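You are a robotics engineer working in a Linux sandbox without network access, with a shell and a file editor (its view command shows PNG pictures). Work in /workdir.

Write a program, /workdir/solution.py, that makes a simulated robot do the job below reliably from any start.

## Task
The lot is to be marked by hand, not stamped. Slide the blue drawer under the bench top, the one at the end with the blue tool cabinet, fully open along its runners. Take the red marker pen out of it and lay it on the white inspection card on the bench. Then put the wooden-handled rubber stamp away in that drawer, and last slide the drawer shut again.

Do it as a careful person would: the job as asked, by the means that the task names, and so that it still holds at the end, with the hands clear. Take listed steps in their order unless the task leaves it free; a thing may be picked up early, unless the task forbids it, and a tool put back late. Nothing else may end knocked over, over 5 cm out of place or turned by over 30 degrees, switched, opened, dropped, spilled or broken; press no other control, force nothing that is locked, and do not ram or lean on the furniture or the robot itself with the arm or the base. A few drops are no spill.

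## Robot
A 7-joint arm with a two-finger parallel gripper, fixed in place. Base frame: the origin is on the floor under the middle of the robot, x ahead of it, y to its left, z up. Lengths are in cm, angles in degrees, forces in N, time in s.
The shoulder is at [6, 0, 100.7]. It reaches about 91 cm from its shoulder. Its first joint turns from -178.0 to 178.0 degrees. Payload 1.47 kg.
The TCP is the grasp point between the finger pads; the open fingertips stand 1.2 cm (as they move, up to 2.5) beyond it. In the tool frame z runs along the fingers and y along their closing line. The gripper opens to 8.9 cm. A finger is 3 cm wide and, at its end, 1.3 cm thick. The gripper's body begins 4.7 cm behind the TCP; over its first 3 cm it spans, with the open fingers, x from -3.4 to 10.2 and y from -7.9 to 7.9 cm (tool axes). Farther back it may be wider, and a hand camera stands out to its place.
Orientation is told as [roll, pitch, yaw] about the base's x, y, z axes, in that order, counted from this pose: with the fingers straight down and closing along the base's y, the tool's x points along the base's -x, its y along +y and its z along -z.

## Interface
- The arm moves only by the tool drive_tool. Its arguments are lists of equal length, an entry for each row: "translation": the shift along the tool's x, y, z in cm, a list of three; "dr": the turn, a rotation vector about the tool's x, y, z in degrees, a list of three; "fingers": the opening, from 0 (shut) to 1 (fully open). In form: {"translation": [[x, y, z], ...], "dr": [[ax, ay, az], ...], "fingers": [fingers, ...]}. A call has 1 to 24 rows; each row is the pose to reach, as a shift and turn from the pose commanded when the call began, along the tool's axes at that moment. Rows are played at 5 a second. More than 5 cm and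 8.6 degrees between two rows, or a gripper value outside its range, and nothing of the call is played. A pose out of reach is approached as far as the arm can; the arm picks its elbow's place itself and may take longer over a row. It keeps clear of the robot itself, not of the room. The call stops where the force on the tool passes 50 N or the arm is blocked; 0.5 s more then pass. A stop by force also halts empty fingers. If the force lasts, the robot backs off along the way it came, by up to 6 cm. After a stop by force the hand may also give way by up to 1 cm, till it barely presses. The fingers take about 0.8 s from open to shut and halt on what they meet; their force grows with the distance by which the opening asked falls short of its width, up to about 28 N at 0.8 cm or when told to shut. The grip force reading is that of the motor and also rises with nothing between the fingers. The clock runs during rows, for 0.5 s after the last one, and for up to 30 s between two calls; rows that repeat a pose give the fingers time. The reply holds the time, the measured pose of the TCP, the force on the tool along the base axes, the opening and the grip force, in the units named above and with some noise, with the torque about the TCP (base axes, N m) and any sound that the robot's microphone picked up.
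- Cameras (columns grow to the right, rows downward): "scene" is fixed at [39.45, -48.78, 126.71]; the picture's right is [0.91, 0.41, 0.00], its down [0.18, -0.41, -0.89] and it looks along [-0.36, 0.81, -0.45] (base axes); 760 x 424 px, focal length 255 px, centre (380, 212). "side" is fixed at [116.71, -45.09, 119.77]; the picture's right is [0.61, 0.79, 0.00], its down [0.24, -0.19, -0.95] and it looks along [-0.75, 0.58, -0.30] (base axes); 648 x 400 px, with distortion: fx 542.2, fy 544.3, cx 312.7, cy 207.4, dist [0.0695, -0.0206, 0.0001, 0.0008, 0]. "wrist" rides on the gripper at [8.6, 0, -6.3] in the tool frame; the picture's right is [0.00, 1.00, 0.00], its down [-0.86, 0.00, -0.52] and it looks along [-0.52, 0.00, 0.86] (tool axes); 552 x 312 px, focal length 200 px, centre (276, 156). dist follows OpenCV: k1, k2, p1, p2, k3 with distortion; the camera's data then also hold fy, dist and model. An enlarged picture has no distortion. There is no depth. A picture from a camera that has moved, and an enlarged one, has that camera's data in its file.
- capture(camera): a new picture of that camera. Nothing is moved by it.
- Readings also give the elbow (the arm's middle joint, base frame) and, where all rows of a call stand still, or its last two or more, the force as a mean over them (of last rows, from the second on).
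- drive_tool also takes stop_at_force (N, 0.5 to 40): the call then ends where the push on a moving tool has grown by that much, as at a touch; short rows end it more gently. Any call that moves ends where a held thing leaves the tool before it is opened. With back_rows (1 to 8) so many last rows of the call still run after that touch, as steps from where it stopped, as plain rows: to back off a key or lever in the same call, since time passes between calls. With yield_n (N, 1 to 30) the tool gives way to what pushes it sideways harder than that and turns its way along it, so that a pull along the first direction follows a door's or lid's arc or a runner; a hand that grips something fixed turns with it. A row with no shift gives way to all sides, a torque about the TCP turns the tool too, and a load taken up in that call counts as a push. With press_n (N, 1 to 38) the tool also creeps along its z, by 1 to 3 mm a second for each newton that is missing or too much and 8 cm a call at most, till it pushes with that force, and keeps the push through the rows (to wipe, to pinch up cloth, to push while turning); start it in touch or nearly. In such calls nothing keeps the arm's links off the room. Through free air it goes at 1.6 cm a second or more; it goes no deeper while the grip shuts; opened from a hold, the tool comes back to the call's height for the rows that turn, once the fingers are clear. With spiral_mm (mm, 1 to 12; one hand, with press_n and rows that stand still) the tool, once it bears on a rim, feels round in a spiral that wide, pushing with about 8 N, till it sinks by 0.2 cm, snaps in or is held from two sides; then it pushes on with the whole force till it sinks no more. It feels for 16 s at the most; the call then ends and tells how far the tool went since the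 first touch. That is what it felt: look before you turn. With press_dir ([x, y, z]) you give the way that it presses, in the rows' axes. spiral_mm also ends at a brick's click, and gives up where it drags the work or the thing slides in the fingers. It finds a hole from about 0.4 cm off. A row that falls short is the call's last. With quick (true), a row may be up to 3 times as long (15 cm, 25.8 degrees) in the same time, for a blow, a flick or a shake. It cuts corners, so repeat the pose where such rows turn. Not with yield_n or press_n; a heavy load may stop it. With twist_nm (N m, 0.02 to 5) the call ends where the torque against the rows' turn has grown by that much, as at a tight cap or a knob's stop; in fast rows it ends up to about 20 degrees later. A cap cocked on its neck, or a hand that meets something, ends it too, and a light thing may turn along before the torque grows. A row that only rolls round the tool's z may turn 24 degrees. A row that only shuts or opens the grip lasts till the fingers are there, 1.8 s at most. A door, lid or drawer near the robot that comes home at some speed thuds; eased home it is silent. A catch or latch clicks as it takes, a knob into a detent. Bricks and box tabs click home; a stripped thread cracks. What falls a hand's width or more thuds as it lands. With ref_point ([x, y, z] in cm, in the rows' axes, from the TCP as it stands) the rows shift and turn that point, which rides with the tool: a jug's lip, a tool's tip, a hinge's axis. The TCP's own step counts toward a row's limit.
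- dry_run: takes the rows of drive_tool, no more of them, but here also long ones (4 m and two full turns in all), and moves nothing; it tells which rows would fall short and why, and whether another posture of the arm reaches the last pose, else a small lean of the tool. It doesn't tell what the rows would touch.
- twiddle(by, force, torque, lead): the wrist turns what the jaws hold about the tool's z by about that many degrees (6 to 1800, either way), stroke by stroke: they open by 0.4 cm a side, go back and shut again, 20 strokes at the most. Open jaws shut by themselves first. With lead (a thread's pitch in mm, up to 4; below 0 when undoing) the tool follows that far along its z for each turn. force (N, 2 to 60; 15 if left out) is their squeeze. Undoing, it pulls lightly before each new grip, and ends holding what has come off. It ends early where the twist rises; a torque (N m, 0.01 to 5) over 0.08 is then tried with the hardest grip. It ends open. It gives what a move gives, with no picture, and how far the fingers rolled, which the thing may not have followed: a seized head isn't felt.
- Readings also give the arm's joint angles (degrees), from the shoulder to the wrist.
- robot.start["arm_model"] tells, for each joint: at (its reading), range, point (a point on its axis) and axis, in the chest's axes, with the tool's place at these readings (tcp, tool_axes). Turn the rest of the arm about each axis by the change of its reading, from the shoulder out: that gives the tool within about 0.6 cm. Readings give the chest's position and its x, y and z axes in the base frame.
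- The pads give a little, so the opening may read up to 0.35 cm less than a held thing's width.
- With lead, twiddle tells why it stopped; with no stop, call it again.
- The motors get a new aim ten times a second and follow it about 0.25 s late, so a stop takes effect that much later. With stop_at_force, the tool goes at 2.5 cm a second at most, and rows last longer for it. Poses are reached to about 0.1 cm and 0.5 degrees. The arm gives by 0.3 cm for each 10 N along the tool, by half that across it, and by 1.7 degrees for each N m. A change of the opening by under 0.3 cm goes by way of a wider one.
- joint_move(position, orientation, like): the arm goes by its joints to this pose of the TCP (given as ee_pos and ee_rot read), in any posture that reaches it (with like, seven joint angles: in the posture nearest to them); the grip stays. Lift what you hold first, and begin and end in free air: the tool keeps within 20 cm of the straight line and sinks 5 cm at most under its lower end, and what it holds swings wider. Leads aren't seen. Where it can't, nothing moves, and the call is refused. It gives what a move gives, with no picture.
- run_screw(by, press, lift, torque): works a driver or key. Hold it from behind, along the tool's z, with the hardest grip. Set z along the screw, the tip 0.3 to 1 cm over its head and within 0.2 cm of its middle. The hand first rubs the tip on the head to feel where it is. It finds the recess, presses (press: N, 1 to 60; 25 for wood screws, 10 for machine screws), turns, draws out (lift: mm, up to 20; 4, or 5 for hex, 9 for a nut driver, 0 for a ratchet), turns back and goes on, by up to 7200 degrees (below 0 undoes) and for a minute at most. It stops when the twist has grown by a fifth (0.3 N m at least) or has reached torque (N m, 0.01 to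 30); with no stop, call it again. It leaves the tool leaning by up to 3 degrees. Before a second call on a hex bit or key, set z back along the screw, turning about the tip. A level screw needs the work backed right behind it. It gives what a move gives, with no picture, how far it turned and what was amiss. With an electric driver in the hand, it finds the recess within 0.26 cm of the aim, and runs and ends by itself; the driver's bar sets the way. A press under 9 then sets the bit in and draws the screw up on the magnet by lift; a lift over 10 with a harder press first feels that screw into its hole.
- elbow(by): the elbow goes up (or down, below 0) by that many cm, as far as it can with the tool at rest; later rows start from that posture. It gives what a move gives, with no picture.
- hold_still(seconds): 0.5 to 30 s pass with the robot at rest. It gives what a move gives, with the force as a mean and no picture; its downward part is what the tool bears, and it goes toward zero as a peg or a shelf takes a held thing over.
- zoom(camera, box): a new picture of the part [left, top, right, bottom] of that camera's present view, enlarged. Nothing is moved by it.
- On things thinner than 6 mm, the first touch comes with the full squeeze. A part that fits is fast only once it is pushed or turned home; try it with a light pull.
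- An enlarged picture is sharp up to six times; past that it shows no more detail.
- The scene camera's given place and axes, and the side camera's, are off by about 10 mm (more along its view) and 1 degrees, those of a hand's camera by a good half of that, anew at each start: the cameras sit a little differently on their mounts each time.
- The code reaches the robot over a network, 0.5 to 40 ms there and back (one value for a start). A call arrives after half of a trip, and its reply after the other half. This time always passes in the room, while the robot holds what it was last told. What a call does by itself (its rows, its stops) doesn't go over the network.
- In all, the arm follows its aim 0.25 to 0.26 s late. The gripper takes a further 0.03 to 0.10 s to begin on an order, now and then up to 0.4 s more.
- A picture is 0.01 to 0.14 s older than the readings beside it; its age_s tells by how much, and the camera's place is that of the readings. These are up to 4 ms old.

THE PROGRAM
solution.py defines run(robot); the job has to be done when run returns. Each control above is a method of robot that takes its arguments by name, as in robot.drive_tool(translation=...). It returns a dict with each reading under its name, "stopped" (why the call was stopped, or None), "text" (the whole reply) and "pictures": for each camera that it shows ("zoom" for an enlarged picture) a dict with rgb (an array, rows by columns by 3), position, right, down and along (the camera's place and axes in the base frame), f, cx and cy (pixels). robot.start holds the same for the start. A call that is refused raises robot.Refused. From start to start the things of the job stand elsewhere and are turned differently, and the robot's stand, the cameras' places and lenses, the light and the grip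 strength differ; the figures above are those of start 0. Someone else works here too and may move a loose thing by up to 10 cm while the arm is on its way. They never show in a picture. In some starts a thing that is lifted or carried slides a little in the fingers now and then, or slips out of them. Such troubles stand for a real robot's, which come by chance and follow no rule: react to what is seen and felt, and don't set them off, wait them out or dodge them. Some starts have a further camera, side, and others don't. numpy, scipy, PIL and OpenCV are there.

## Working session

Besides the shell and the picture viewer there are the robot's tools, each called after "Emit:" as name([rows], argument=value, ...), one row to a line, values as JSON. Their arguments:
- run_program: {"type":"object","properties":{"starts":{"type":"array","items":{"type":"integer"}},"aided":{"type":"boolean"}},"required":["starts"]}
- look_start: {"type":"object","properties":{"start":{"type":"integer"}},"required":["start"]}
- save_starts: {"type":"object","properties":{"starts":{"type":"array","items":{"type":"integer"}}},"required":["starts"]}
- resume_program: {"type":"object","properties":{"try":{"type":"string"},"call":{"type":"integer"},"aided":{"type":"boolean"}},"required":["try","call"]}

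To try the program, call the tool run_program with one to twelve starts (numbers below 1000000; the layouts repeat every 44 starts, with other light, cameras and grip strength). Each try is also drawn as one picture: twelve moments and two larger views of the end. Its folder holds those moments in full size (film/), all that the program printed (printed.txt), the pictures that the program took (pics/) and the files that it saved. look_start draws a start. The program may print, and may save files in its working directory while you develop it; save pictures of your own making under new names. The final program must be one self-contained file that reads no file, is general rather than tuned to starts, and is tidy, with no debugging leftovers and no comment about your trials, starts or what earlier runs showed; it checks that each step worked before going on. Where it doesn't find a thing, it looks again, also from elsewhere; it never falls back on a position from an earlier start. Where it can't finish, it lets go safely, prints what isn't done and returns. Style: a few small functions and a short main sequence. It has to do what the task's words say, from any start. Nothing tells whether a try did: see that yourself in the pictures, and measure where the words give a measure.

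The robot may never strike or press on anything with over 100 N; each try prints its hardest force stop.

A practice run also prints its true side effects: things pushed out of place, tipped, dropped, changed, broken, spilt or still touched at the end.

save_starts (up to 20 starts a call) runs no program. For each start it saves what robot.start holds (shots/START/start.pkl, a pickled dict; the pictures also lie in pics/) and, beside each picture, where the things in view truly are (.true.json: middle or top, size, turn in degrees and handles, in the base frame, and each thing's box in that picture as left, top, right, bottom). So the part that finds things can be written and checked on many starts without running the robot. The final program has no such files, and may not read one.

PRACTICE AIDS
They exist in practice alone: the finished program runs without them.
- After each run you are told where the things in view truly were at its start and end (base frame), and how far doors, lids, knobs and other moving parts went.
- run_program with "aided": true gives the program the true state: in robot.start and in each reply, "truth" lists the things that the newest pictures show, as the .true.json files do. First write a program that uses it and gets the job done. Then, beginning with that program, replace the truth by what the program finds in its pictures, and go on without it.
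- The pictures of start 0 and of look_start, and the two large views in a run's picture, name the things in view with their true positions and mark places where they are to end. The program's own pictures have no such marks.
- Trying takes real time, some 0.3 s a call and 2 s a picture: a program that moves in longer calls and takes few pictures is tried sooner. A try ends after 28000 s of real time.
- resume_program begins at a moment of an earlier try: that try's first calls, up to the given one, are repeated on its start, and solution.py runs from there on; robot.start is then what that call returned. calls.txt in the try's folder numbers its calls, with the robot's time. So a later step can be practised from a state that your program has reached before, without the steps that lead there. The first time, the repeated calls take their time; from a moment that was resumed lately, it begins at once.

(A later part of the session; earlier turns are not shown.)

```bash
cd /workdir && sed -n 830,1220p main.py
```

```text
# ---------------------------------------------------------------- sliding the drawer

def handle_grasp(arm, goal):
    """A grasp on the handle that lasts as far toward the goal as possible: its pose, posture and reach."""
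    bench = arm.bench
    options = list(itertools.product((0, 180), (35, 42, 50, 58, 66), range(-45, 46, 15), (-5, 0, 5)))
    grasps = bench.frame @ np.array([backed(pose((along, -bench.out, HANDLE_Z), turn(X, tilt) @ hand_axes(side, swing)), 1.2)
                                     for side, tilt, swing, along in options])
    awkward = np.array([(swing / 60) ** 2 + (along / 12) ** 2 + (tilt - 58) ** 2 / 2000 for _, tilt, swing, along in options])
    free = arm.clearance(grasps, BAR_OPENING)
    costs = np.where(free > 0.1, awkward + np.maximum(0, 0.8 - free), np.inf)
    for share in (1, 0.75, 0.5, 0.25):
        reach = bench.out + share * (goal - bench.out)
        ends = shifted(grasps, (bench.out - reach) * bench.inward)
        _, index, joints = arm.model.choose(np.stack([backed(grasps, 7), grasps, ends, backed(ends, 6)], 1), costs)
        if joints is not None:
            return grasps[index], joints, reach
    raise Trouble("the drawer's handle is out of reach")


def slide_drawer(arm, goal):
    """Slides the drawer by its handle till it is felt to meet the stop at that end of its runners."""
    bench = arm.bench
    way = bench.inward * (1 if goal < bench.out else -1)
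    for _ in range(6):
        grasp, joints, reach = handle_grasp(arm, goal)
        arm.fingers(BAR_OPENING)
        if not arm.travel(joints):
            continue
        arm.line(grasp, 2, stop_at_force=6)
        arm.fingers(0, yield_n=3)
        at_stop = False
        if abs(arm.gap - BAR_WIDTH) < 0.45:
            begin = arm.tool
            arm.line(shifted(begin, max(0, abs(reach - bench.out) - 1.6) * way), 2, yield_n=5)
            at_stop = reach == goal and not arm.line(shifted(arm.tool, 3.5 * way), 0.08, stop_at_force=10) and arm.gap > 0.7
            bench.out -= (arm.tool - begin)[:3, 3] @ bench.inward
        arm.fingers(BAR_OPENING)
        arm.line(backed(arm.tool, 6))
        if at_stop and abs(bench.out - goal) < 1.5:
            bench.out = goal
            return
    raise Trouble("the drawer does not slide to its stop")


def open_drawer(arm):
    handle = sight_handle(arm)
    if handle is None:
        raise Trouble("I cannot see the drawer's handle")
    arm.bench.set_frame(handle, arm.bench.inward)
    slide_drawer(arm, RUNNER_LENGTH)


def shut_drawer(arm):
    for _ in range(3):
        slide_drawer(arm, 0)
        handle = sight_handle(arm)
        if handle is None:
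            raise Trouble("I cannot see whether the drawer is shut")
        arm.bench.out = -arm.bench.local(handle)[1]
        if arm.bench.out < 0.7:
            return
    raise Trouble("the drawer does not stay shut")


# ---------------------------------------------------------------- planning a pick and a place

def grasps_on(grip):
    """Tool poses for the grip, in the thing's frame, and how awkward each is."""
    grasps, costs = [], []
    tips = np.r_[fingertips(grip.width), fingertips(grip.opening)]
    for yaw, pitch, lean, place in itertools.product(grip.yaws, (-25, -12, 0, 12, 25, 38, 48, 58), grip.leans, grip.places):
        grasp = backed(pose((place, 0, grip.height), hand_axes(yaw, pitch, lean)), 1.0)
        grasps.append(shifted(grasp, max(0, -apply(grasp, tips)[:, 2].min()) * pad_upward(grasp) / pad_upward(grasp)[2]))
        costs.append((pitch / 55) ** 2 + 1.2 * (lean / max(*grip.leans, 1)) ** 2 + abs(pitch * lean) / 200
                     + ((place - grip.places[0]) / 6) ** 2)
    return np.array(grasps), np.array(costs)


def tight(clearance):
    return np.where(clearance > 0.2, np.maximum(0, 1 - clearance / 1.5) + 0.3 * np.maximum(0, 1 - clearance / 4), np.inf)


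def stretch(tools):
    distance = np.linalg.norm(backed(tools, 24.7)[..., :3, 3] - SHOULDER, axis=-1)
    return np.where(distance < 72, ramp(distance, 66, 72) ** 2, np.inf)


def way_in(tools):
    """The poses above the bench's height, hovering and in place, by which the hand comes to a grip."""
    hover = withdrawn(tools, 10)
    return np.stack([at_least(hover, BENCH_Z + 7), hover, tools], -3)


def crowding(bench, thing, points):
    """The cost of coming near the other things that lie beside this one with any of the low points."""
    room = np.where(points[..., 2] < thing.level + 2.5, bench.room(thing.level, points, thing), 9).min(-1)
    return 8 * ramp(room, 0.6, 0.15) + ramp(room, 1.5, 0.5)


def pick_costs(arm, thing, picks, leeway=0.0):
    """How close the hand comes to the walls and the other things when it grips in these poses."""
    opening, path = thing.grip.opening, way_in(picks)
    poses = np.concatenate([path, np.stack([withdrawn(picks, 4), shifted(picks, 4 * UP), shifted(picks, 9 * UP)], 1)], 1)
    walls = tight(arm.clearance(poses, opening, thing).min(1) + leeway)
    fingers = np.concatenate([fingertips(opening) - back * UP for back in (0, 1, 2, 3)])
    tried = sum(3 * ramp(apart(picks, failed), 5, 1) for failed in thing.failed_grips)
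    return walls + crowding(arm.bench, thing, apply(picks, fingers)) + stretch(picks) + tried


def carry_paths(bench, start, ends, grasps, heights):
    """Tool paths that lift a thing, carry it over the bench and the drawer only, set it down and leave it."""
    lifted, above = at_least(np.broadcast_to(start, ends.shape), heights[:, None]), at_least(ends, heights[:, None])
    a, b = bench.local(lifted[:, :3, 3]), bench.local(above[:, :3, 3])
    via, crossing = between(lifted, above, 0.5), (a[:, 1] - 3) * (b[:, 1] - 3) < 0
    edge = a[crossing] + (b - a)[crossing] * (3 - a[crossing, 1:2]) / (b - a)[crossing, 1:2]
    via[crossing, :3, 3] = apply(bench.frame, np.clip(edge, [-14, -99, 0], [14, 99, 200]))
    onward = (via - lifted)[:, :3, 3]
    lifted = shifted(lifted, onward / np.maximum(1, np.linalg.norm(onward, axis=1, keepdims=True)))
    tools = np.stack([lifted, via, above, ends], 1) @ grasps[:, None]
    return np.concatenate([tools, withdrawn(tools[:, -1:], 8)], 1)


def carry_costs(arm, thing, grasps, paths):
    """How close the hand and the thing come to anything on these paths."""
    shares = (0.0, 0.25, 0.5, 0.75)
    tools = np.stack([between(paths[:, leg], paths[:, leg + 1], share) for leg in range(4) for share in shares], 1)
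    body = apply(tools[:, :13] @ np.linalg.inv(grasps)[:, None], outline(*thing.shape.size[:2], 1.8))
    return tight(np.minimum(arm.clearance(tools, thing.grip.opening, thing).min(1),
                            arm.bench.distance(body, thing).min((1, 2))))


def plan_move(arm, thing, goals, held=None):
    """The best grasp, carrying path and first posture that take the thing to one of the goals; None if there is none."""
    ends, end_costs = goals
    if held is None:
        start, (grasps, costs) = thing.frame, grasps_on(thing.grip)
        costs = costs + pick_costs(arm, thing, start @ grasps)
    else:
        start, grasps, costs = arm.tool @ np.linalg.inv(held), held[None], np.zeros(1)
    spin = np.linalg.norm(spin_between(start, ends), axis=1)
    way = np.linalg.norm(ends[:, :2, 3] - start[:2, 3], axis=1)
    guesses = (costs[:, None] + end_costs + spin / 250 + way / 100 + 0.6 * ramp(way + spin / 6, 0, 3)
               + stretch(ends @ grasps[:, None]))[..., None] + [0, 0.4]
    order, best = np.argsort(guesses, None)[:np.isfinite(guesses).sum()], (np.inf, None)
    for batch in np.split(order, range(250, len(order), 250))[:12] if len(order) else ():
        if best[0] < guesses.flat[batch[0]] + 0.8:
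            break
        which, end, high = np.unravel_index(batch, guesses.shape)
        heights = np.maximum(thing.level, ends[end, 2, 3]) + thing.grip.lift * (1 + 1.3 * high)
        paths = carry_paths(arm.bench, start, ends[end], grasps[which], heights)
        lead = way_in(start @ grasps[which]) if held is None else np.broadcast_to(arm.tool, paths[:, :1].shape)
        total, index, joints = arm.model.choose(np.concatenate([lead, paths], 1),
                                                guesses.flat[batch] + carry_costs(arm, thing, grasps[which], paths),
                                                None if held is None else arm.joints)
        if total < best[0]:
            best = (total, (grasps[which[index]], paths[index], joints))
    return best[1]


def spots(places, costs, yaws):
    """Goal frames at these places in each of the yaws, with their costs."""
    frames = np.array([pose(place, turn(UP, yaw)) for place in places for yaw in yaws]).reshape(-1, 4, 4)
    return frames, np.repeat(costs, len(yaws))


def bench_spots(bench, thing):
    """Free places on the bench top, in easy reach, where the thing can be put down and gripped afresh."""
    places = bench.grid((-36, 11), (24, 26), BENCH_Z, 6).reshape(-1, 3)
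    costs = np.abs(np.linalg.norm(places - SHOULDER, axis=1) - 58) / 25 + 3 * ramp(bench.room(BENCH_Z, places, thing), 9, 4)
    best = np.argsort(costs)[:8]
    frames, costs = spots(places[best], costs[best], range(0, 360, 30))
    sideways = np.cross(frames[:, :3, 0], unit((frames[:, :3, 3] - SHOULDER) * [1, 1, 0]))[:, 2]
    return frames, costs + 3.5 + sideways ** 2


def card_spots(card):
    """The middle of the card, best along its length."""
    yaws = np.arange(0, 360, 15)
    frames, _ = spots([card.place + 0.1 * UP], [0], yaws + bearing(card.frame[:3, 0]))
    return frames, np.sin(np.radians(yaws)) ** 2


def drawer_spots(bench, thing):
    """Places on the drawer's floor, best where the thing has most room from the walls and the other things."""
    (left, front), (right, back) = bench.extent(FLOOR_Z)
    places = bench.grid((left + 6, front + 6), (right - 5, back - 6), FLOOR_Z, 2.5).reshape(-1, 3)
    frames, _ = spots(places, np.zeros(len(places)), range(0, 360, 30))
    rim = apply(frames, outline(*thing.shape.size[:2], 8))
    return frames, 3 * ramp(np.minimum(bench.room(FLOOR_Z, rim, thing), bench.distance(rim, thing) - 2.5).min(1), 4, 0) ** 2


# ---------------------------------------------------------------- picking and placing

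def holding(arm, grip):
    return arm.gap > grip.shut_to + 0.45 * (grip.width - grip.shut_to)


def close_on(arm, grip):
    """Shuts the fingers; for a light grip they first come near the thing and sink as deep as that lets them."""
    if grip.shut_to:
        arm.fingers(grip.width + 0.2)
        arm.line(withdrawn(arm.tool, -0.6), 0.06, stop_at_force=1.5)
    arm.fingers(grip.shut_to)
    return holding(arm, grip) and abs(arm.gap - grip.width) < 0.48


def pick_up(arm, thing, grasp, joints):
    """Comes over the thing, looks again and grips it; returns the grasp that it has, or None."""
    shape, frame, planned = thing.shape, thing.frame, thing.frame @ grasp
    arm.fingers(thing.grip.opening)
    if not (arm.travel(joints) and arm.line(withdrawn(planned, 10))):
        return None
    if look(arm, thing) and thing.shape is shape:
        pick = shifted(planned, thing.place - frame[:3, 3]) if shape is STAMP else thing.frame @ grasp
        if apart(planned, pick) < 2.5 and np.isfinite(pick_costs(arm, thing, pick[None], leeway=0.25)[0]):
            arm.line(withdrawn(pick, 10))
            arm.line(withdrawn(pick, -0.35), 0.5, stop_at_force=2)
            if arm.tool[2, 3] < pick[2, 3] + 0.7:
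                if close_on(arm, thing.grip):
                    return np.linalg.inv(thing.frame) @ pick
                arm.fingers(thing.grip.opening)
            thing.failed_grips += (pick,)
            thing.shapes.append(thing.shapes.pop(thing.shapes.index(shape)))
            arm.line(withdrawn(arm.tool, 10), 2)
    arm.line(at_least(arm.tool, BENCH_Z + 7))
    return None


def carry(arm, thing, path):
    """Moves the thing along the path; tells whether it is still in the fingers."""
    for goal in path:
        for _ in range(3):
            if apart(arm.tool, goal) > 0.3 and holding(arm, thing.grip):
                arm.line(goal, 2.5)
        if not holding(arm, thing.grip):
            return False
        if apart(arm.tool, goal) > 2.5:
            raise Trouble(f"the way with the {thing.name} is blocked")
    return True


def let_go(arm, opening):
    arm.fingers(opening)
    arm.load = np.zeros((0, 3))
    arm.line(withdrawn(arm.tool, 8), 2)
    arm.line(at_least(arm.tool, BENCH_Z + 9))


def put_down(arm, thing, grasp, goals, others):
    """Carries the thing over its goal, looks whether that still holds, and lowers it till it touches."""
    arm.load, thing.set_down = apply(np.linalg.inv(grasp), thing.shape.corners), False
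    for attempt in range(5):
        plan = plan_move(arm, thing, goals(), grasp)
        if plan is None:
            raise Trouble(f"there is no way to put the {thing.name} down")
        path = plan[1]
        if attempt and (apart(arm.tool, path[2]) < 2.5 or attempt == 4):
            if carry(arm, thing, [path[2], shifted(path[3], 2.5 * UP)]):
                arm.line(shifted(path[3], -0.8 * UP), 0.4, stop_at_force=3)
                thing.frame, thing.set_down = path[3] @ np.linalg.inv(grasp), holding(arm, thing.grip)
            break
        if not carry(arm, thing, path[:3]):
            break
        look(arm, *others)
    let_go(arm, thing.grip.opening)


def move(arm, thing, grip, goals, others):
    """Makes one attempt to take the thing to one of the goals with this grip; tells whether there was a way."""
    thing.grip = grip
    plan = plan_move(arm, thing, goals())
    if plan is not None:
        grasp = pick_up(arm, thing, plan[0], plan[2])
        if grasp is not None:
            put_down(arm, thing, grasp, goals, others)
    return plan is not None


def difficulty(arm, thing, grip):
    """How awkward the easiest grasp of that kind is, with the walls and the other things around."""
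    thing.grip = grip
    grasps, costs = grasps_on(grip)
    return (costs + pick_costs(arm, thing, thing.frame @ grasps)).min()


def roll_strokes(arm, marker):
    """Paths of the shut fingertips that come down on the marker and roll it to its freer side, and their costs."""
    along, across = marker.frame[:3, :2].T
    sides = apply(marker.frame, np.array([dots(range(-6, 7), [side], [6]) for side in (2, -2)]))
    room = np.minimum(arm.bench.distance(sides, marker), arm.bench.room(FLOOR_Z, sides, marker) + 1).clip(max=4).mean(1)
    way, paths, costs = across * (1 if room[0] > room[1] else -1), [], []
    for side, lean, place, lead in itertools.product((0, 180), (0, 4, 8, 12, 16), (-5, -3, 0, 3), np.arange(-0.8, 1.1, 0.2)):
        tip = turn(np.cross(UP, way), lean)
        contact = marker.place + 0.87 * UP + place * along + tip @ (0.87 * UP - lead * way)
        touch = backed(pose(contact, tip @ hand_axes(bearing(way) + side)), finger_reach(0))
        paths.append([*way_in(touch), shifted(touch, (lead + 1.25) * (way + tip @ way))])
        costs.append((lean / 12) ** 2 + place / 10 - 2 * lead)
    paths = np.array(paths)
    return paths, costs + tight(arm.clearance(paths, 0, marker).min(1))


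def roll_aside(arm, marker):
    """Rolls the marker a little way out of its corner; tells whether there was a way."""
    paths, costs = roll_strokes(arm, marker)
    _, index, joints = arm.model.choose(paths, costs)
    if joints is None:
        return False
    (touch, end), planned = paths[index, 2:], marker.frame
    arm.fingers(0)
    if arm.travel(joints) and arm.line(withdrawn(touch, 8)) and look(arm, marker) and apart(planned, marker.frame) < 1.2:
        arm.line(withdrawn(touch, -0.4), 0.4, stop_at_force=2)
        if abs(arm.tool[2, 3] - touch[2, 3]) < 0.6:
            arm.fingers(0, press_n=3)
            arm.line(shifted(arm.tool, (end - touch)[:3, 3]), 0.25, stop_at_force=3)
            arm.line(shifted(arm.tool, 0.6 * UP), 0.1)
    let_go(arm, 0)
    return True


def make_room(arm, marker):
    """Gets the marker away from what is beside it in the drawer; tells whether there was a way.

    It is pinched with the hand leaning away and set down where the drawer has most room, or else rolled.
    """
    return (difficulty(arm, marker, PINCH) < 4 and move(arm, marker, PINCH, lambda: drawer_spots(arm.bench, marker), [])
            or roll_aside(arm, marker))


def bring(arm, thing, goals, is_there, others):
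    """Picks and places the thing, if need be by way of the bench top, till it is seen set down where it belongs."""
    def all_goals():
        return tuple(np.concatenate(part) for part in zip(goals(), bench_spots(arm.bench, thing)))

    for attempt in range(16):
        locate(arm, thing)
        if is_there() and (thing.set_down or attempt > 5 or difficulty(arm, thing, thing.shape.grip) > 4):
            return
        in_drawer = thing.shape is MARKER and thing.level == FLOOR_Z
        if in_drawer and attempt % 6 < 5 and difficulty(arm, thing, MARKER.grip) > 2.6 and make_room(arm, thing):
            continue
        if not (move(arm, thing, thing.shape.grip, all_goals, others) or in_drawer and make_room(arm, thing)):
            break
    locate(arm, thing)
    if not is_there():
        raise Trouble(f"I cannot get the {thing.name} to its place")


def lay_marker(arm, marker, card, stamp):
    def on_card():
        if marker.level != BENCH_Z:
            return False
        locate(arm, card)
        return (np.abs((marker.place - card.place) @ card.frame[:3, :2]) < (3.0, 2.0)).all()

    bring(arm, marker, lambda: card_spots(card), on_card, [card, stamp])


def put_stamp_away(arm, stamp):
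    bring(arm, stamp, lambda: drawer_spots(arm.bench, stamp), lambda: stamp.level == FLOOR_Z, [])


def give_up(arm):
    """Sets down whatever the hand holds, opens it and lifts it clear."""
    if len(arm.load):
        arm.line(at_least(shifted(arm.tool, -30 * UP), FLOOR_Z), 0.5, stop_at_force=3)
    if len(arm.load) or arm.opening == 0:
        let_go(arm, min(FULL_GAP, arm.gap + 1.5))


def run(robot):
    arm = Arm(robot)
    card, marker, stamp = Thing("card", [CARD], (BENCH_Z,)), Thing("marker", [MARKER]), Thing("stamp", list(STAMP_SHAPES))
    to_do = ["open the drawer", "lay the marker on the card", "put the stamp in the drawer", "shut the drawer"]
    try:
        calibrate(arm, find_bench(arm))
        arm.bench.things = [marker, stamp]
        locate(arm, card, stamp)
        open_drawer(arm)
        to_do.pop(0)
        lay_marker(arm, marker, card, stamp)
        to_do.pop(0)
        put_stamp_away(arm, stamp)
        to_do[0] = "see that the marker is still on the card"
        lay_marker(arm, marker, card, stamp)
        to_do.pop(0)
        shut_drawer(arm)
        print("The job is done.")
    except (Trouble, robot.Refused) as reason:
        give_up(arm)
        print(f"Stopped because {reason}. Not done: {', '.join(to_do)}.")
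```

```bash
cd /workdir && cat harness.py inject.py sm.sh lg.sh
```

```text
# ================= dev harness (not part of the final program)
import pickle, time, traceback
np.set_printoptions(precision=2, suppress=True, linewidth=200)
_T = {}; _L = []; _S = {'f': 1}
_NAME = {"card": "inspection card", "marker": "marker pen", "stamp": "rubber stamp"}
def _log(*a):
    with open('log.txt', 'a') as f: print('%5.0f' % _S['arm'].reading['clock'], *a, file=f)
class _Robot:
    def __init__(s, r): s._r = r; s.start = r.start; s.Refused = r.Refused
    def __getattr__(s, n):
        def call(**k):
            try: r = getattr(s._r, n)(**k)
            except s.Refused as e:
                _log('  REFUSED', n, str(e)[:150]); raise
            for t in r.get('truth', []):
                o = _T.get(t['name']); a = _S.get('arm')
                if o and a and a.bench and t['name'] not in ('brass bush', 'washer', 'nut', 'steel parts dish', 'ruler', 'insulating tape', 'masking tape') and 'centre' in t and not len(a.load) and t['name'] != 'right bench drawer' and a.bench.out == _S.get(t['name']):
                    d = np.subtract(t['centre'], o['centre'])
                    if np.linalg.norm(d) > 0.25 and not (_S['f'] == 0 and abs(a.gap - 1.2) < .3) and (np.linalg.norm(d) < 12 or t['name'] not in ('marker pen', 'rubber stamp')): _log('  MOVED', t['name'], (d @ a.bench.frame[:3, :3]).round(1), t.get('tilt'))
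                _T[t['name']] = t
                if a and a.bench: _S[t['name']] = a.bench.out
            if n == 'drive_tool' and k['fingers'][0] < .15 and (_S.get('f', 0) > .15 or 'press_n' in k or _S.get('p')): _log('  shut gap', r['finger_gap'], r['ft_force'], 'z %.2f' % r['ee_pos'][2])
            if n == 'drive_tool': _S['f'] = k['fingers'][0]; _S['p'] = 'press_n' in k
            if r.get('stopped'): _log('  stop', n, {a: b for a, b in k.items() if a not in ('translation', 'dr', 'fingers', 'like')}, str(r['stopped'])[:110], r.get('ft_force'), r.get('finger_gap'))
            ex = [l for l in r.get('text', '').split('\n') if any(w in l.lower() for w in ('sound', 'thud', 'short', 'heard'))]
            if ex and n in ('drive_tool', 'joint_move'): _log('  text', ' / '.join(ex)[:200])
            return r
        return call
_init = Arm.__init__
def _i(s, r): _S['arm'] = s; _init(s, r)
Arm.__init__ = _i
def _loc(p): return _S['arm'].bench.local(p).round(1)
def _ori(t):
    z = t[:3, 2]; return 'tilt %.0f' % np.degrees(np.arccos(min(1, -z[2])))
_bm = best_match
def best_match(picture, maps, bench, thing):
    r = _bm(picture, maps, bench, thing); t = _T.get(_NAME[thing.name]); a = _S['arm']
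    e = '' if t is None or r[2] is None else 'err %s %.0f tilt %s' % (((r[2][:3, 3] - t['centre']) @ bench.frame[:3, :2]).round(2), (bearing(r[2][:3, 0]) - t['yaw'] + 90) % 180 - 90, t['tilt'])
    _log('  see#%d' % len(_L), thing.name, 'f%.0f' % picture['f'], '%.2f' % r[0], 'FALLEN' if r[1] in STAMP_SHAPES[1:] else '', '' if r[2] is None else '%s yaw %.0f' % (_loc(r[2][:3, 3]), bearing(r[2][:3, 0] @ bench.frame[:3, :3])), e)
    _L.append(dict(picture=picture, name=thing.name, score=r[0], frame=r[2], tool=a.tool, gap=a.gap, load=a.load, out=bench.out, bench=bench.frame, wood=bench.wood, truth=t, clutter=dict(bench.clutter)))
    return r
def _wrap(name, show):
    f = globals()[name]
    def g(*a, **k):
        t0 = time.process_time(); r = f(*a, **k); _log(name, show(r, *a, **k), '(%.0fs)' % (time.process_time() - t0)); return r
    globals()[name] = g
def _hd(r, arm):
    t = _T.get('right bench drawer'); return r if r is None or t is None else 'err %s dir %.2f' % ((r - t['handles'][0]) @ arm.bench.frame[:3, :3], (bearing(arm.bench.inward) + 22.5) % 45 - 22.5)
_wrap('sight_handle', _hd)
_bar = bar_middle
def bar_middle(p, b, n):
    _H.append((p, b.frame, n, _T.get('right bench drawer'))); pickle.dump(_H, open('handles.pkl', 'wb')); return _bar(p, b, n)
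_H = []
_wrap('mount_error', lambda r, p, b: '%s doubt %.3f n%d' % (r[0], r[1], len(p)))
_wrap('bench_direction', lambda r, a, p: '%.1f n%d' % (bearing(r), len(p)))
_wrap('find_bench', lambda r, a: 'n%d shoulder %s' % (len(r), _loc(SHOULDER)))
_wrap('handle_grasp', lambda r, a, g: 'out %.1f reach %.1f %s j %s' % (a.bench.out, r[2], _ori(r[0]), r[1].round()))
_wrap('slide_drawer', lambda r, a, g: 'done')
_wrap('plan_move', lambda r, a, t, g, h=None: None if r is None else '%s %s grasp %s %s -> %s carry z %.0f' % (t.name, 'held' if h is not None else '', r[0][:3, 3].round(1), _ori(r[0]), _loc((r[1][3] @ np.linalg.inv(r[0]))[:3, 3]), (r[1][1] @ np.linalg.inv(r[0]))[2, 3]))
_wrap('pick_up', lambda r, a, *k: '%s gap %.2f' % (r is not None, a.gap))
_wrap('carry', lambda r, a, *k: '%s gap %.2f at %s' % (r, a.gap, _loc(a.tool[:3, 3])))
_wrap('difficulty', lambda r, a, t, g: '%s %.2f' % ('pinch' if g is PINCH else 'firm', r))
_wrap('roll_aside', lambda r, a, m: '%s' % r)
_wrap('give_up', lambda r, *k: '')
_run = run
def run(robot):
    try: _run(_Robot(robot))
    except Exception: _log(traceback.format_exc()); print(traceback.format_exc()[-300:])
    finally:
        pickle.dump(_L, open('looks.pkl', 'wb')); pickle.dump((_T, _S['arm'].bench and _S['arm'].bench.frame), open('things.pkl', 'wb'))

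# ---- dev fault injection: drop the thing at a random point of its first firm carry
_carry = carry; _done = set()
def carry(arm, thing, path):
    if thing.name in DROP and thing.name not in _done and thing.grip is not PINCH and len(path) == 3:
        _done.add(thing.name)
        rng = np.random.default_rng(int(abs(arm.tool[0, 3]) * 1000))
        u = rng.uniform(*DROP[thing.name]); chain = [arm.tool, *path]; k = int(u)
        for g in chain[1:k + 1]: arm.line(g, 2.5)
        arm.line(between(chain[k], chain[k + 1], u - k), 2.5)
        _log('INJECT drop', thing.name, 'u %.1f' % u, _loc(arm.tool[:3, 3]))
        g = arm.gap; arm.fingers(g + 0.8); arm.fingers(0)
    return _carry(arm, thing, path)
#!/bin/bash
# sm.sh RUNNO : one-line-per-event digest
for d in runs/$1_*; do echo "== $(basename $d)"; grep -h 'difficulty\|roll_aside\|INJECT\|pick_up\|carry False\|MOVED\|REFUSED\|Traceback\|give_up\|stop drive_tool {}\|stop joint\|text\|plan_move.*  grasp\|plan_move None' $d/log.txt | sed 's/ ([0-9]*s)$//; s/^ *//; s/plan_move //; s/ carry z.*//; s/grasp \[\( *[-0-9.]*\)[^]]*\]/@\1/; s/pick_up /pick /; s/difficulty //; s/stop drive_tool {} stopped in row .*the held thing left.*/LEFT/; s/  */ /g; s/ 69.4\]/ drawer]/; s/ 85\.[01 ]*\]/ top]/' | cut -c1-110 | paste -sd'|' | fold -w 2000; done
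#!/bin/bash
# lg.sh RUN [from-pattern] : compact log
sed 's/stopped in row/row/; s/: the force on the tool changed by as much as was asked; the commanded pose now lies on the ro*//; s/stop drive_tool {.stop_at_force.: \([0-9]*\)}/touch\1/; s/ (\([0-9]*\)s)$//' runs/$1/log.txt | sed -n "/${2:-bench_direction}/,\$p" | cut -c1-150
```

```bash
cd /workdir && (cat main.py harness.py inject.py; echo "DROP={'marker':(0.4,1.8),'stamp':(1.0,2.99)}") > solution.py && python3 -c "import ast;ast.parse(open('solution.py').read())"
```

```text
(no output)
```

Emit:
run_program(starts=[1,4,7,12,17,22,30,35], aided=true)

```text
start 1: the program ran to its end; ended at 531 s after 328 calls; force stops 0; side effects: none; picture: runs/026_start1/film.png
truly, at the start (base frame, cm): right bench drawer middle [94.4, 6.8, 72.6], slid to 0.0 (shut 0.0, open 38.0); inspection card middle [73.9, 10.6, 85.1], turned 179.0 degrees; rubber stamp middle [79.5, 22.7, 88.9], turned 163.0 degrees
truly, at the end (base frame, cm): right bench drawer middle [67.5, -20.1, 72.6], slid to 37.99 (shut 0.0, open 38.0); marker pen middle [74.4, 11.6, 86.0], turned -169.0 degrees; inspection card middle [73.9, 10.6, 85.1], turned 180.0 degrees; rubber stamp middle [75.5, 4.3, 86.7], turned -178.0 degrees; bench drawer right top [72.1, -15.5, 69.4], turned -45.0 degrees; insulating tape middle [71.4, 2.2, 70.3], turned -45.0 degrees; ruler middle [74.6, -13.1, 69.5], turned -44.0 degrees; pen middle [63.2, -19.3, 69.9], turned -53.0 degrees
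truly, parts that move: right bench drawer slides from 0 (shut) to 380 (open) mm: 0 at the start, 0 to 380 on the way, 379.9 at the end; parts scale tare button slides from 0 (shut) to 2 (open) mm: -0 at the start, -0 to -0 on the way, -0 at the end
Stopped because I cannot get the stamp to its place. Not done: put the stamp in the drawer, shut the drawer.

start 4: the program ran to its end; ended at 241 s after 132 calls; force stops 0; side effects: none; picture: runs/026_start4/film.png
truly, at the start (base frame, cm): right bench drawer middle [61.5, -52.0, 72.6], slid to 0.0 (shut 0.0, open 38.0); inspection card middle [56.6, -65.9, 85.1], turned 126.0 degrees; rubber stamp middle [74.0, -16.6, 88.9], turned 16.0 degrees
truly, at the end (base frame, cm): right bench drawer middle [61.5, -52.0, 72.6], slid to 0.0 (shut 0.0, open 38.0); marker pen middle [56.7, -65.8, 86.1], turned 127.0 degrees; inspection card middle [56.6, -65.8, 85.1], turned 126.0 degrees; rubber stamp middle [63.1, -48.1, 73.3], turned 92.0 degrees; masking tape middle [57.0, -64.0, 70.6], turned -90.0 degrees; pen middle [59.0, -44.7, 69.9], turned -98.0 degrees
truly, parts that move: right bench drawer slides from 0 (shut) to 380 (open) mm: 0 at the start, 0 to 380 on the way, 0 at the end; parts scale tare button slides from 0 (shut) to 2 (open) mm: -0 at the start, -0 to -0 on the way, -0 at the end; spray degreaser trigger turns from 0 (shut) to 20 (open) degrees: -0 at the start, -0 to -0 on the way, -0 at the end
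The job is done.

start 7: the program ran to its end; ended at 366 s after 198 calls; force stops 0; side effects: d marker was dropped, not set down; picture: runs/026_start7/film.png
truly, at the start (base frame, cm): right bench drawer middle [57.0, 66.5, 72.6], slid to 0.0 (shut 0.0, open 38.0); inspection card middle [66.1, 60.0, 85.1], turned 105.0 degrees; rubber stamp middle [33.3, 57.3, 88.9], turned -23.0 degrees
truly, at the end (base frame, cm): right bench drawer middle [57.0, 28.5, 72.6], slid to 38.0 (shut 0.0, open 38.0); marker pen middle [62.5, 40.0, 70.5], turned 118.0 degrees; inspection card middle [66.1, 60.0, 85.1], turned 105.0 degrees; rubber stamp middle [33.3, 57.3, 88.9], turned -23.0 degrees; bench drawer right top [57.0, 35.0, 69.4], turned 0.0 degrees; masking tape middle [69.0, 24.0, 70.6], turned 0.0 degrees; ruler middle [57.0, 38.0, 69.5], turned 2.0 degrees; pen middle [45.0, 31.3, 69.9], turned -8.0 degrees; insulating tape middle [44.0, 47.0, 70.3], turned 0.0 degrees
truly, parts that move: right bench drawer slides from 0 (shut) to 380 (open) mm: 0 at the start, 0 to 380 on the way, 380 at the end
Stopped because I cannot get the marker to its place. Not done: lay the marker on the card, put the stamp in the drawer, shut the drawer.

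start 12: the program ran to its end; ended at 176 s after 106 calls; force stops 0; side effects: stamp was dropped, not set down; picture: runs/026_start12/film.png
truly, at the start (base frame, cm): right bench drawer middle [0.4, 80.3, 72.6], slid to 0.0 (shut 0.0, open 38.0); inspection card middle [-2.2, 69.5, 85.1], turned 120.0 degrees; rubber stamp middle [13.0, 75.4, 88.9], turned -55.0 degrees
truly, at the end (base frame, cm): right bench drawer middle [0.4, 80.3, 72.6], slid to 0.0 (shut 0.0, open 38.0); marker pen middle [-2.1, 69.4, 86.0], turned -45.0 degrees; inspection card middle [-2.2, 69.5, 85.1], turned 120.0 degrees; rubber stamp middle [-12.0, 76.9, 71.1], turned 89.0 degrees
truly, parts that move: right bench drawer slides from 0 (shut) to 380 (open) mm: 0 at the start, 0 to 380 on the way, 0 at the end
The job is done.

start 17: the program ran to its end; ended at 219 s after 139 calls; force stops 0; side effects: stamp was dropped, not set down; d marker was dropped, not set down; picture: runs/026_start17/film.png
truly, at the start (base frame, cm): right bench drawer middle [91.6, -23.7, 72.6], slid to 0.0 (shut 0.0, open 38.0); inspection card middle [74.5, -32.6, 85.1], turned 44.0 degrees; rubber stamp middle [90.9, -4.6, 88.9], turned 145.0 degrees
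truly, at the end (base frame, cm): right bench drawer middle [91.6, -23.7, 72.6], slid to 0.0 (shut 0.0, open 38.0); marker pen middle [74.8, -32.3, 86.1], turned -165.0 degrees; inspection card middle [74.5, -32.6, 85.1], turned 44.0 degrees; rubber stamp middle [90.5, -20.3, 73.3], turned -65.0 degrees; masking tape middle [79.9, -29.0, 70.6], turned -135.0 degrees
truly, parts that move: right bench drawer slides from 0 (shut) to 380 (open) mm: 0 at the start, 0 to 380 on the way, 0 at the end
The job is done.

start 22: the program ran to its end; ended at 232 s after 132 calls; force stops 0; side effects: none; picture: runs/026_start22/film.png
truly, at the start (base frame, cm): right bench drawer middle [80.3, 6.7, 72.6], slid to 0.0 (shut 0.0, open 38.0); inspection card middle [85.8, -2.7, 85.1], turned 66.0 degrees; rubber stamp middle [50.2, 14.9, 88.9], turned -77.0 degrees
truly, at the end (base frame, cm): right bench drawer middle [80.3, 6.7, 72.6], slid to -0.0 (shut 0.0, open 38.0); marker pen middle [86.0, -2.9, 86.0], turned 36.0 degrees; inspection card middle [85.9, -2.7, 85.1], turned 66.0 degrees; rubber stamp middle [80.5, 9.2, 73.3], turned -67.0 degrees; masking tape middle [85.6, -4.9, 70.6], turned -45.0 degrees; pen middle [72.2, 10.9, 69.8], turned -65.0 degrees
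truly, parts that move: right bench drawer slides from 0 (shut) to 380 (open) mm: 0 at the start, 0 to 380 on the way, -0 at the end
The job is done.

start 30: the program ran to its end; ended at 237 s after 145 calls; force stops 0; side effects: d pen was pushed out of place; picture: runs/026_start30/film.png
truly, at the start (base frame, cm): right bench drawer middle [52.0, 61.5, 72.6], slid to 0.0 (shut 0.0, open 38.0); inspection card middle [57.8, 59.8, 85.1], turned 126.0 degrees; rubber stamp middle [40.6, 49.0, 88.9], turned 5.0 degrees
truly, at the end (base frame, cm): right bench drawer middle [52.0, 61.5, 72.6], slid to 0.0 (shut 0.0, open 38.0); marker pen middle [58.3, 60.0, 86.2], turned 66.0 degrees; inspection card middle [57.8, 59.8, 85.1], turned 126.0 degrees; rubber stamp middle [48.7, 56.1, 71.0], turned 70.0 degrees; pen middle [39.6, 60.4, 69.8], turned 3.0 degrees
truly, parts that move: right bench drawer slides from 0 (shut) to 380 (open) mm: 0 at the start, 0 to 380 on the way, 0 at the end; parts scale tare button slides from 0 (shut) to 2 (open) mm: -0 at the start, -0 to -0 on the way, -0 at the end
The job is done.

start 35: the program ran to its end; ended at 218 s after 124 calls; force stops 0; side effects: none; picture: runs/026_start35/film.png
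truly, at the start (base frame, cm): right bench drawer middle [66.5, -57.0, 72.6], slid to 0.0 (shut 0.0, open 38.0); inspection card middle [54.9, -62.6, 85.1], turned -120.0 degrees; rubber stamp middle [72.3, -53.9, 88.9], turned 116.0 degrees
truly, at the end (base frame, cm): right bench drawer middle [66.5, -57.0, 72.6], slid to 0.0 (shut 0.0, open 38.0); marker pen middle [55.1, -62.0, 86.1], turned 106.0 degrees; inspection card middle [55.0, -62.7, 85.1], turned -121.0 degrees; rubber stamp middle [68.4, -43.1, 73.3], turned 103.0 degrees; pen middle [64.0, -53.1, 69.9], turned -98.0 degrees
truly, parts that move: right bench drawer slides from 0 (shut) to 380 (open) mm: 0 at the start, 0 to 380 on the way, 0 at the end; parts scale tare button slides from 0 (shut) to 2 (open) mm: -0 at the start, -0 to -0 on the way, -0 at the end
The job is done.
```

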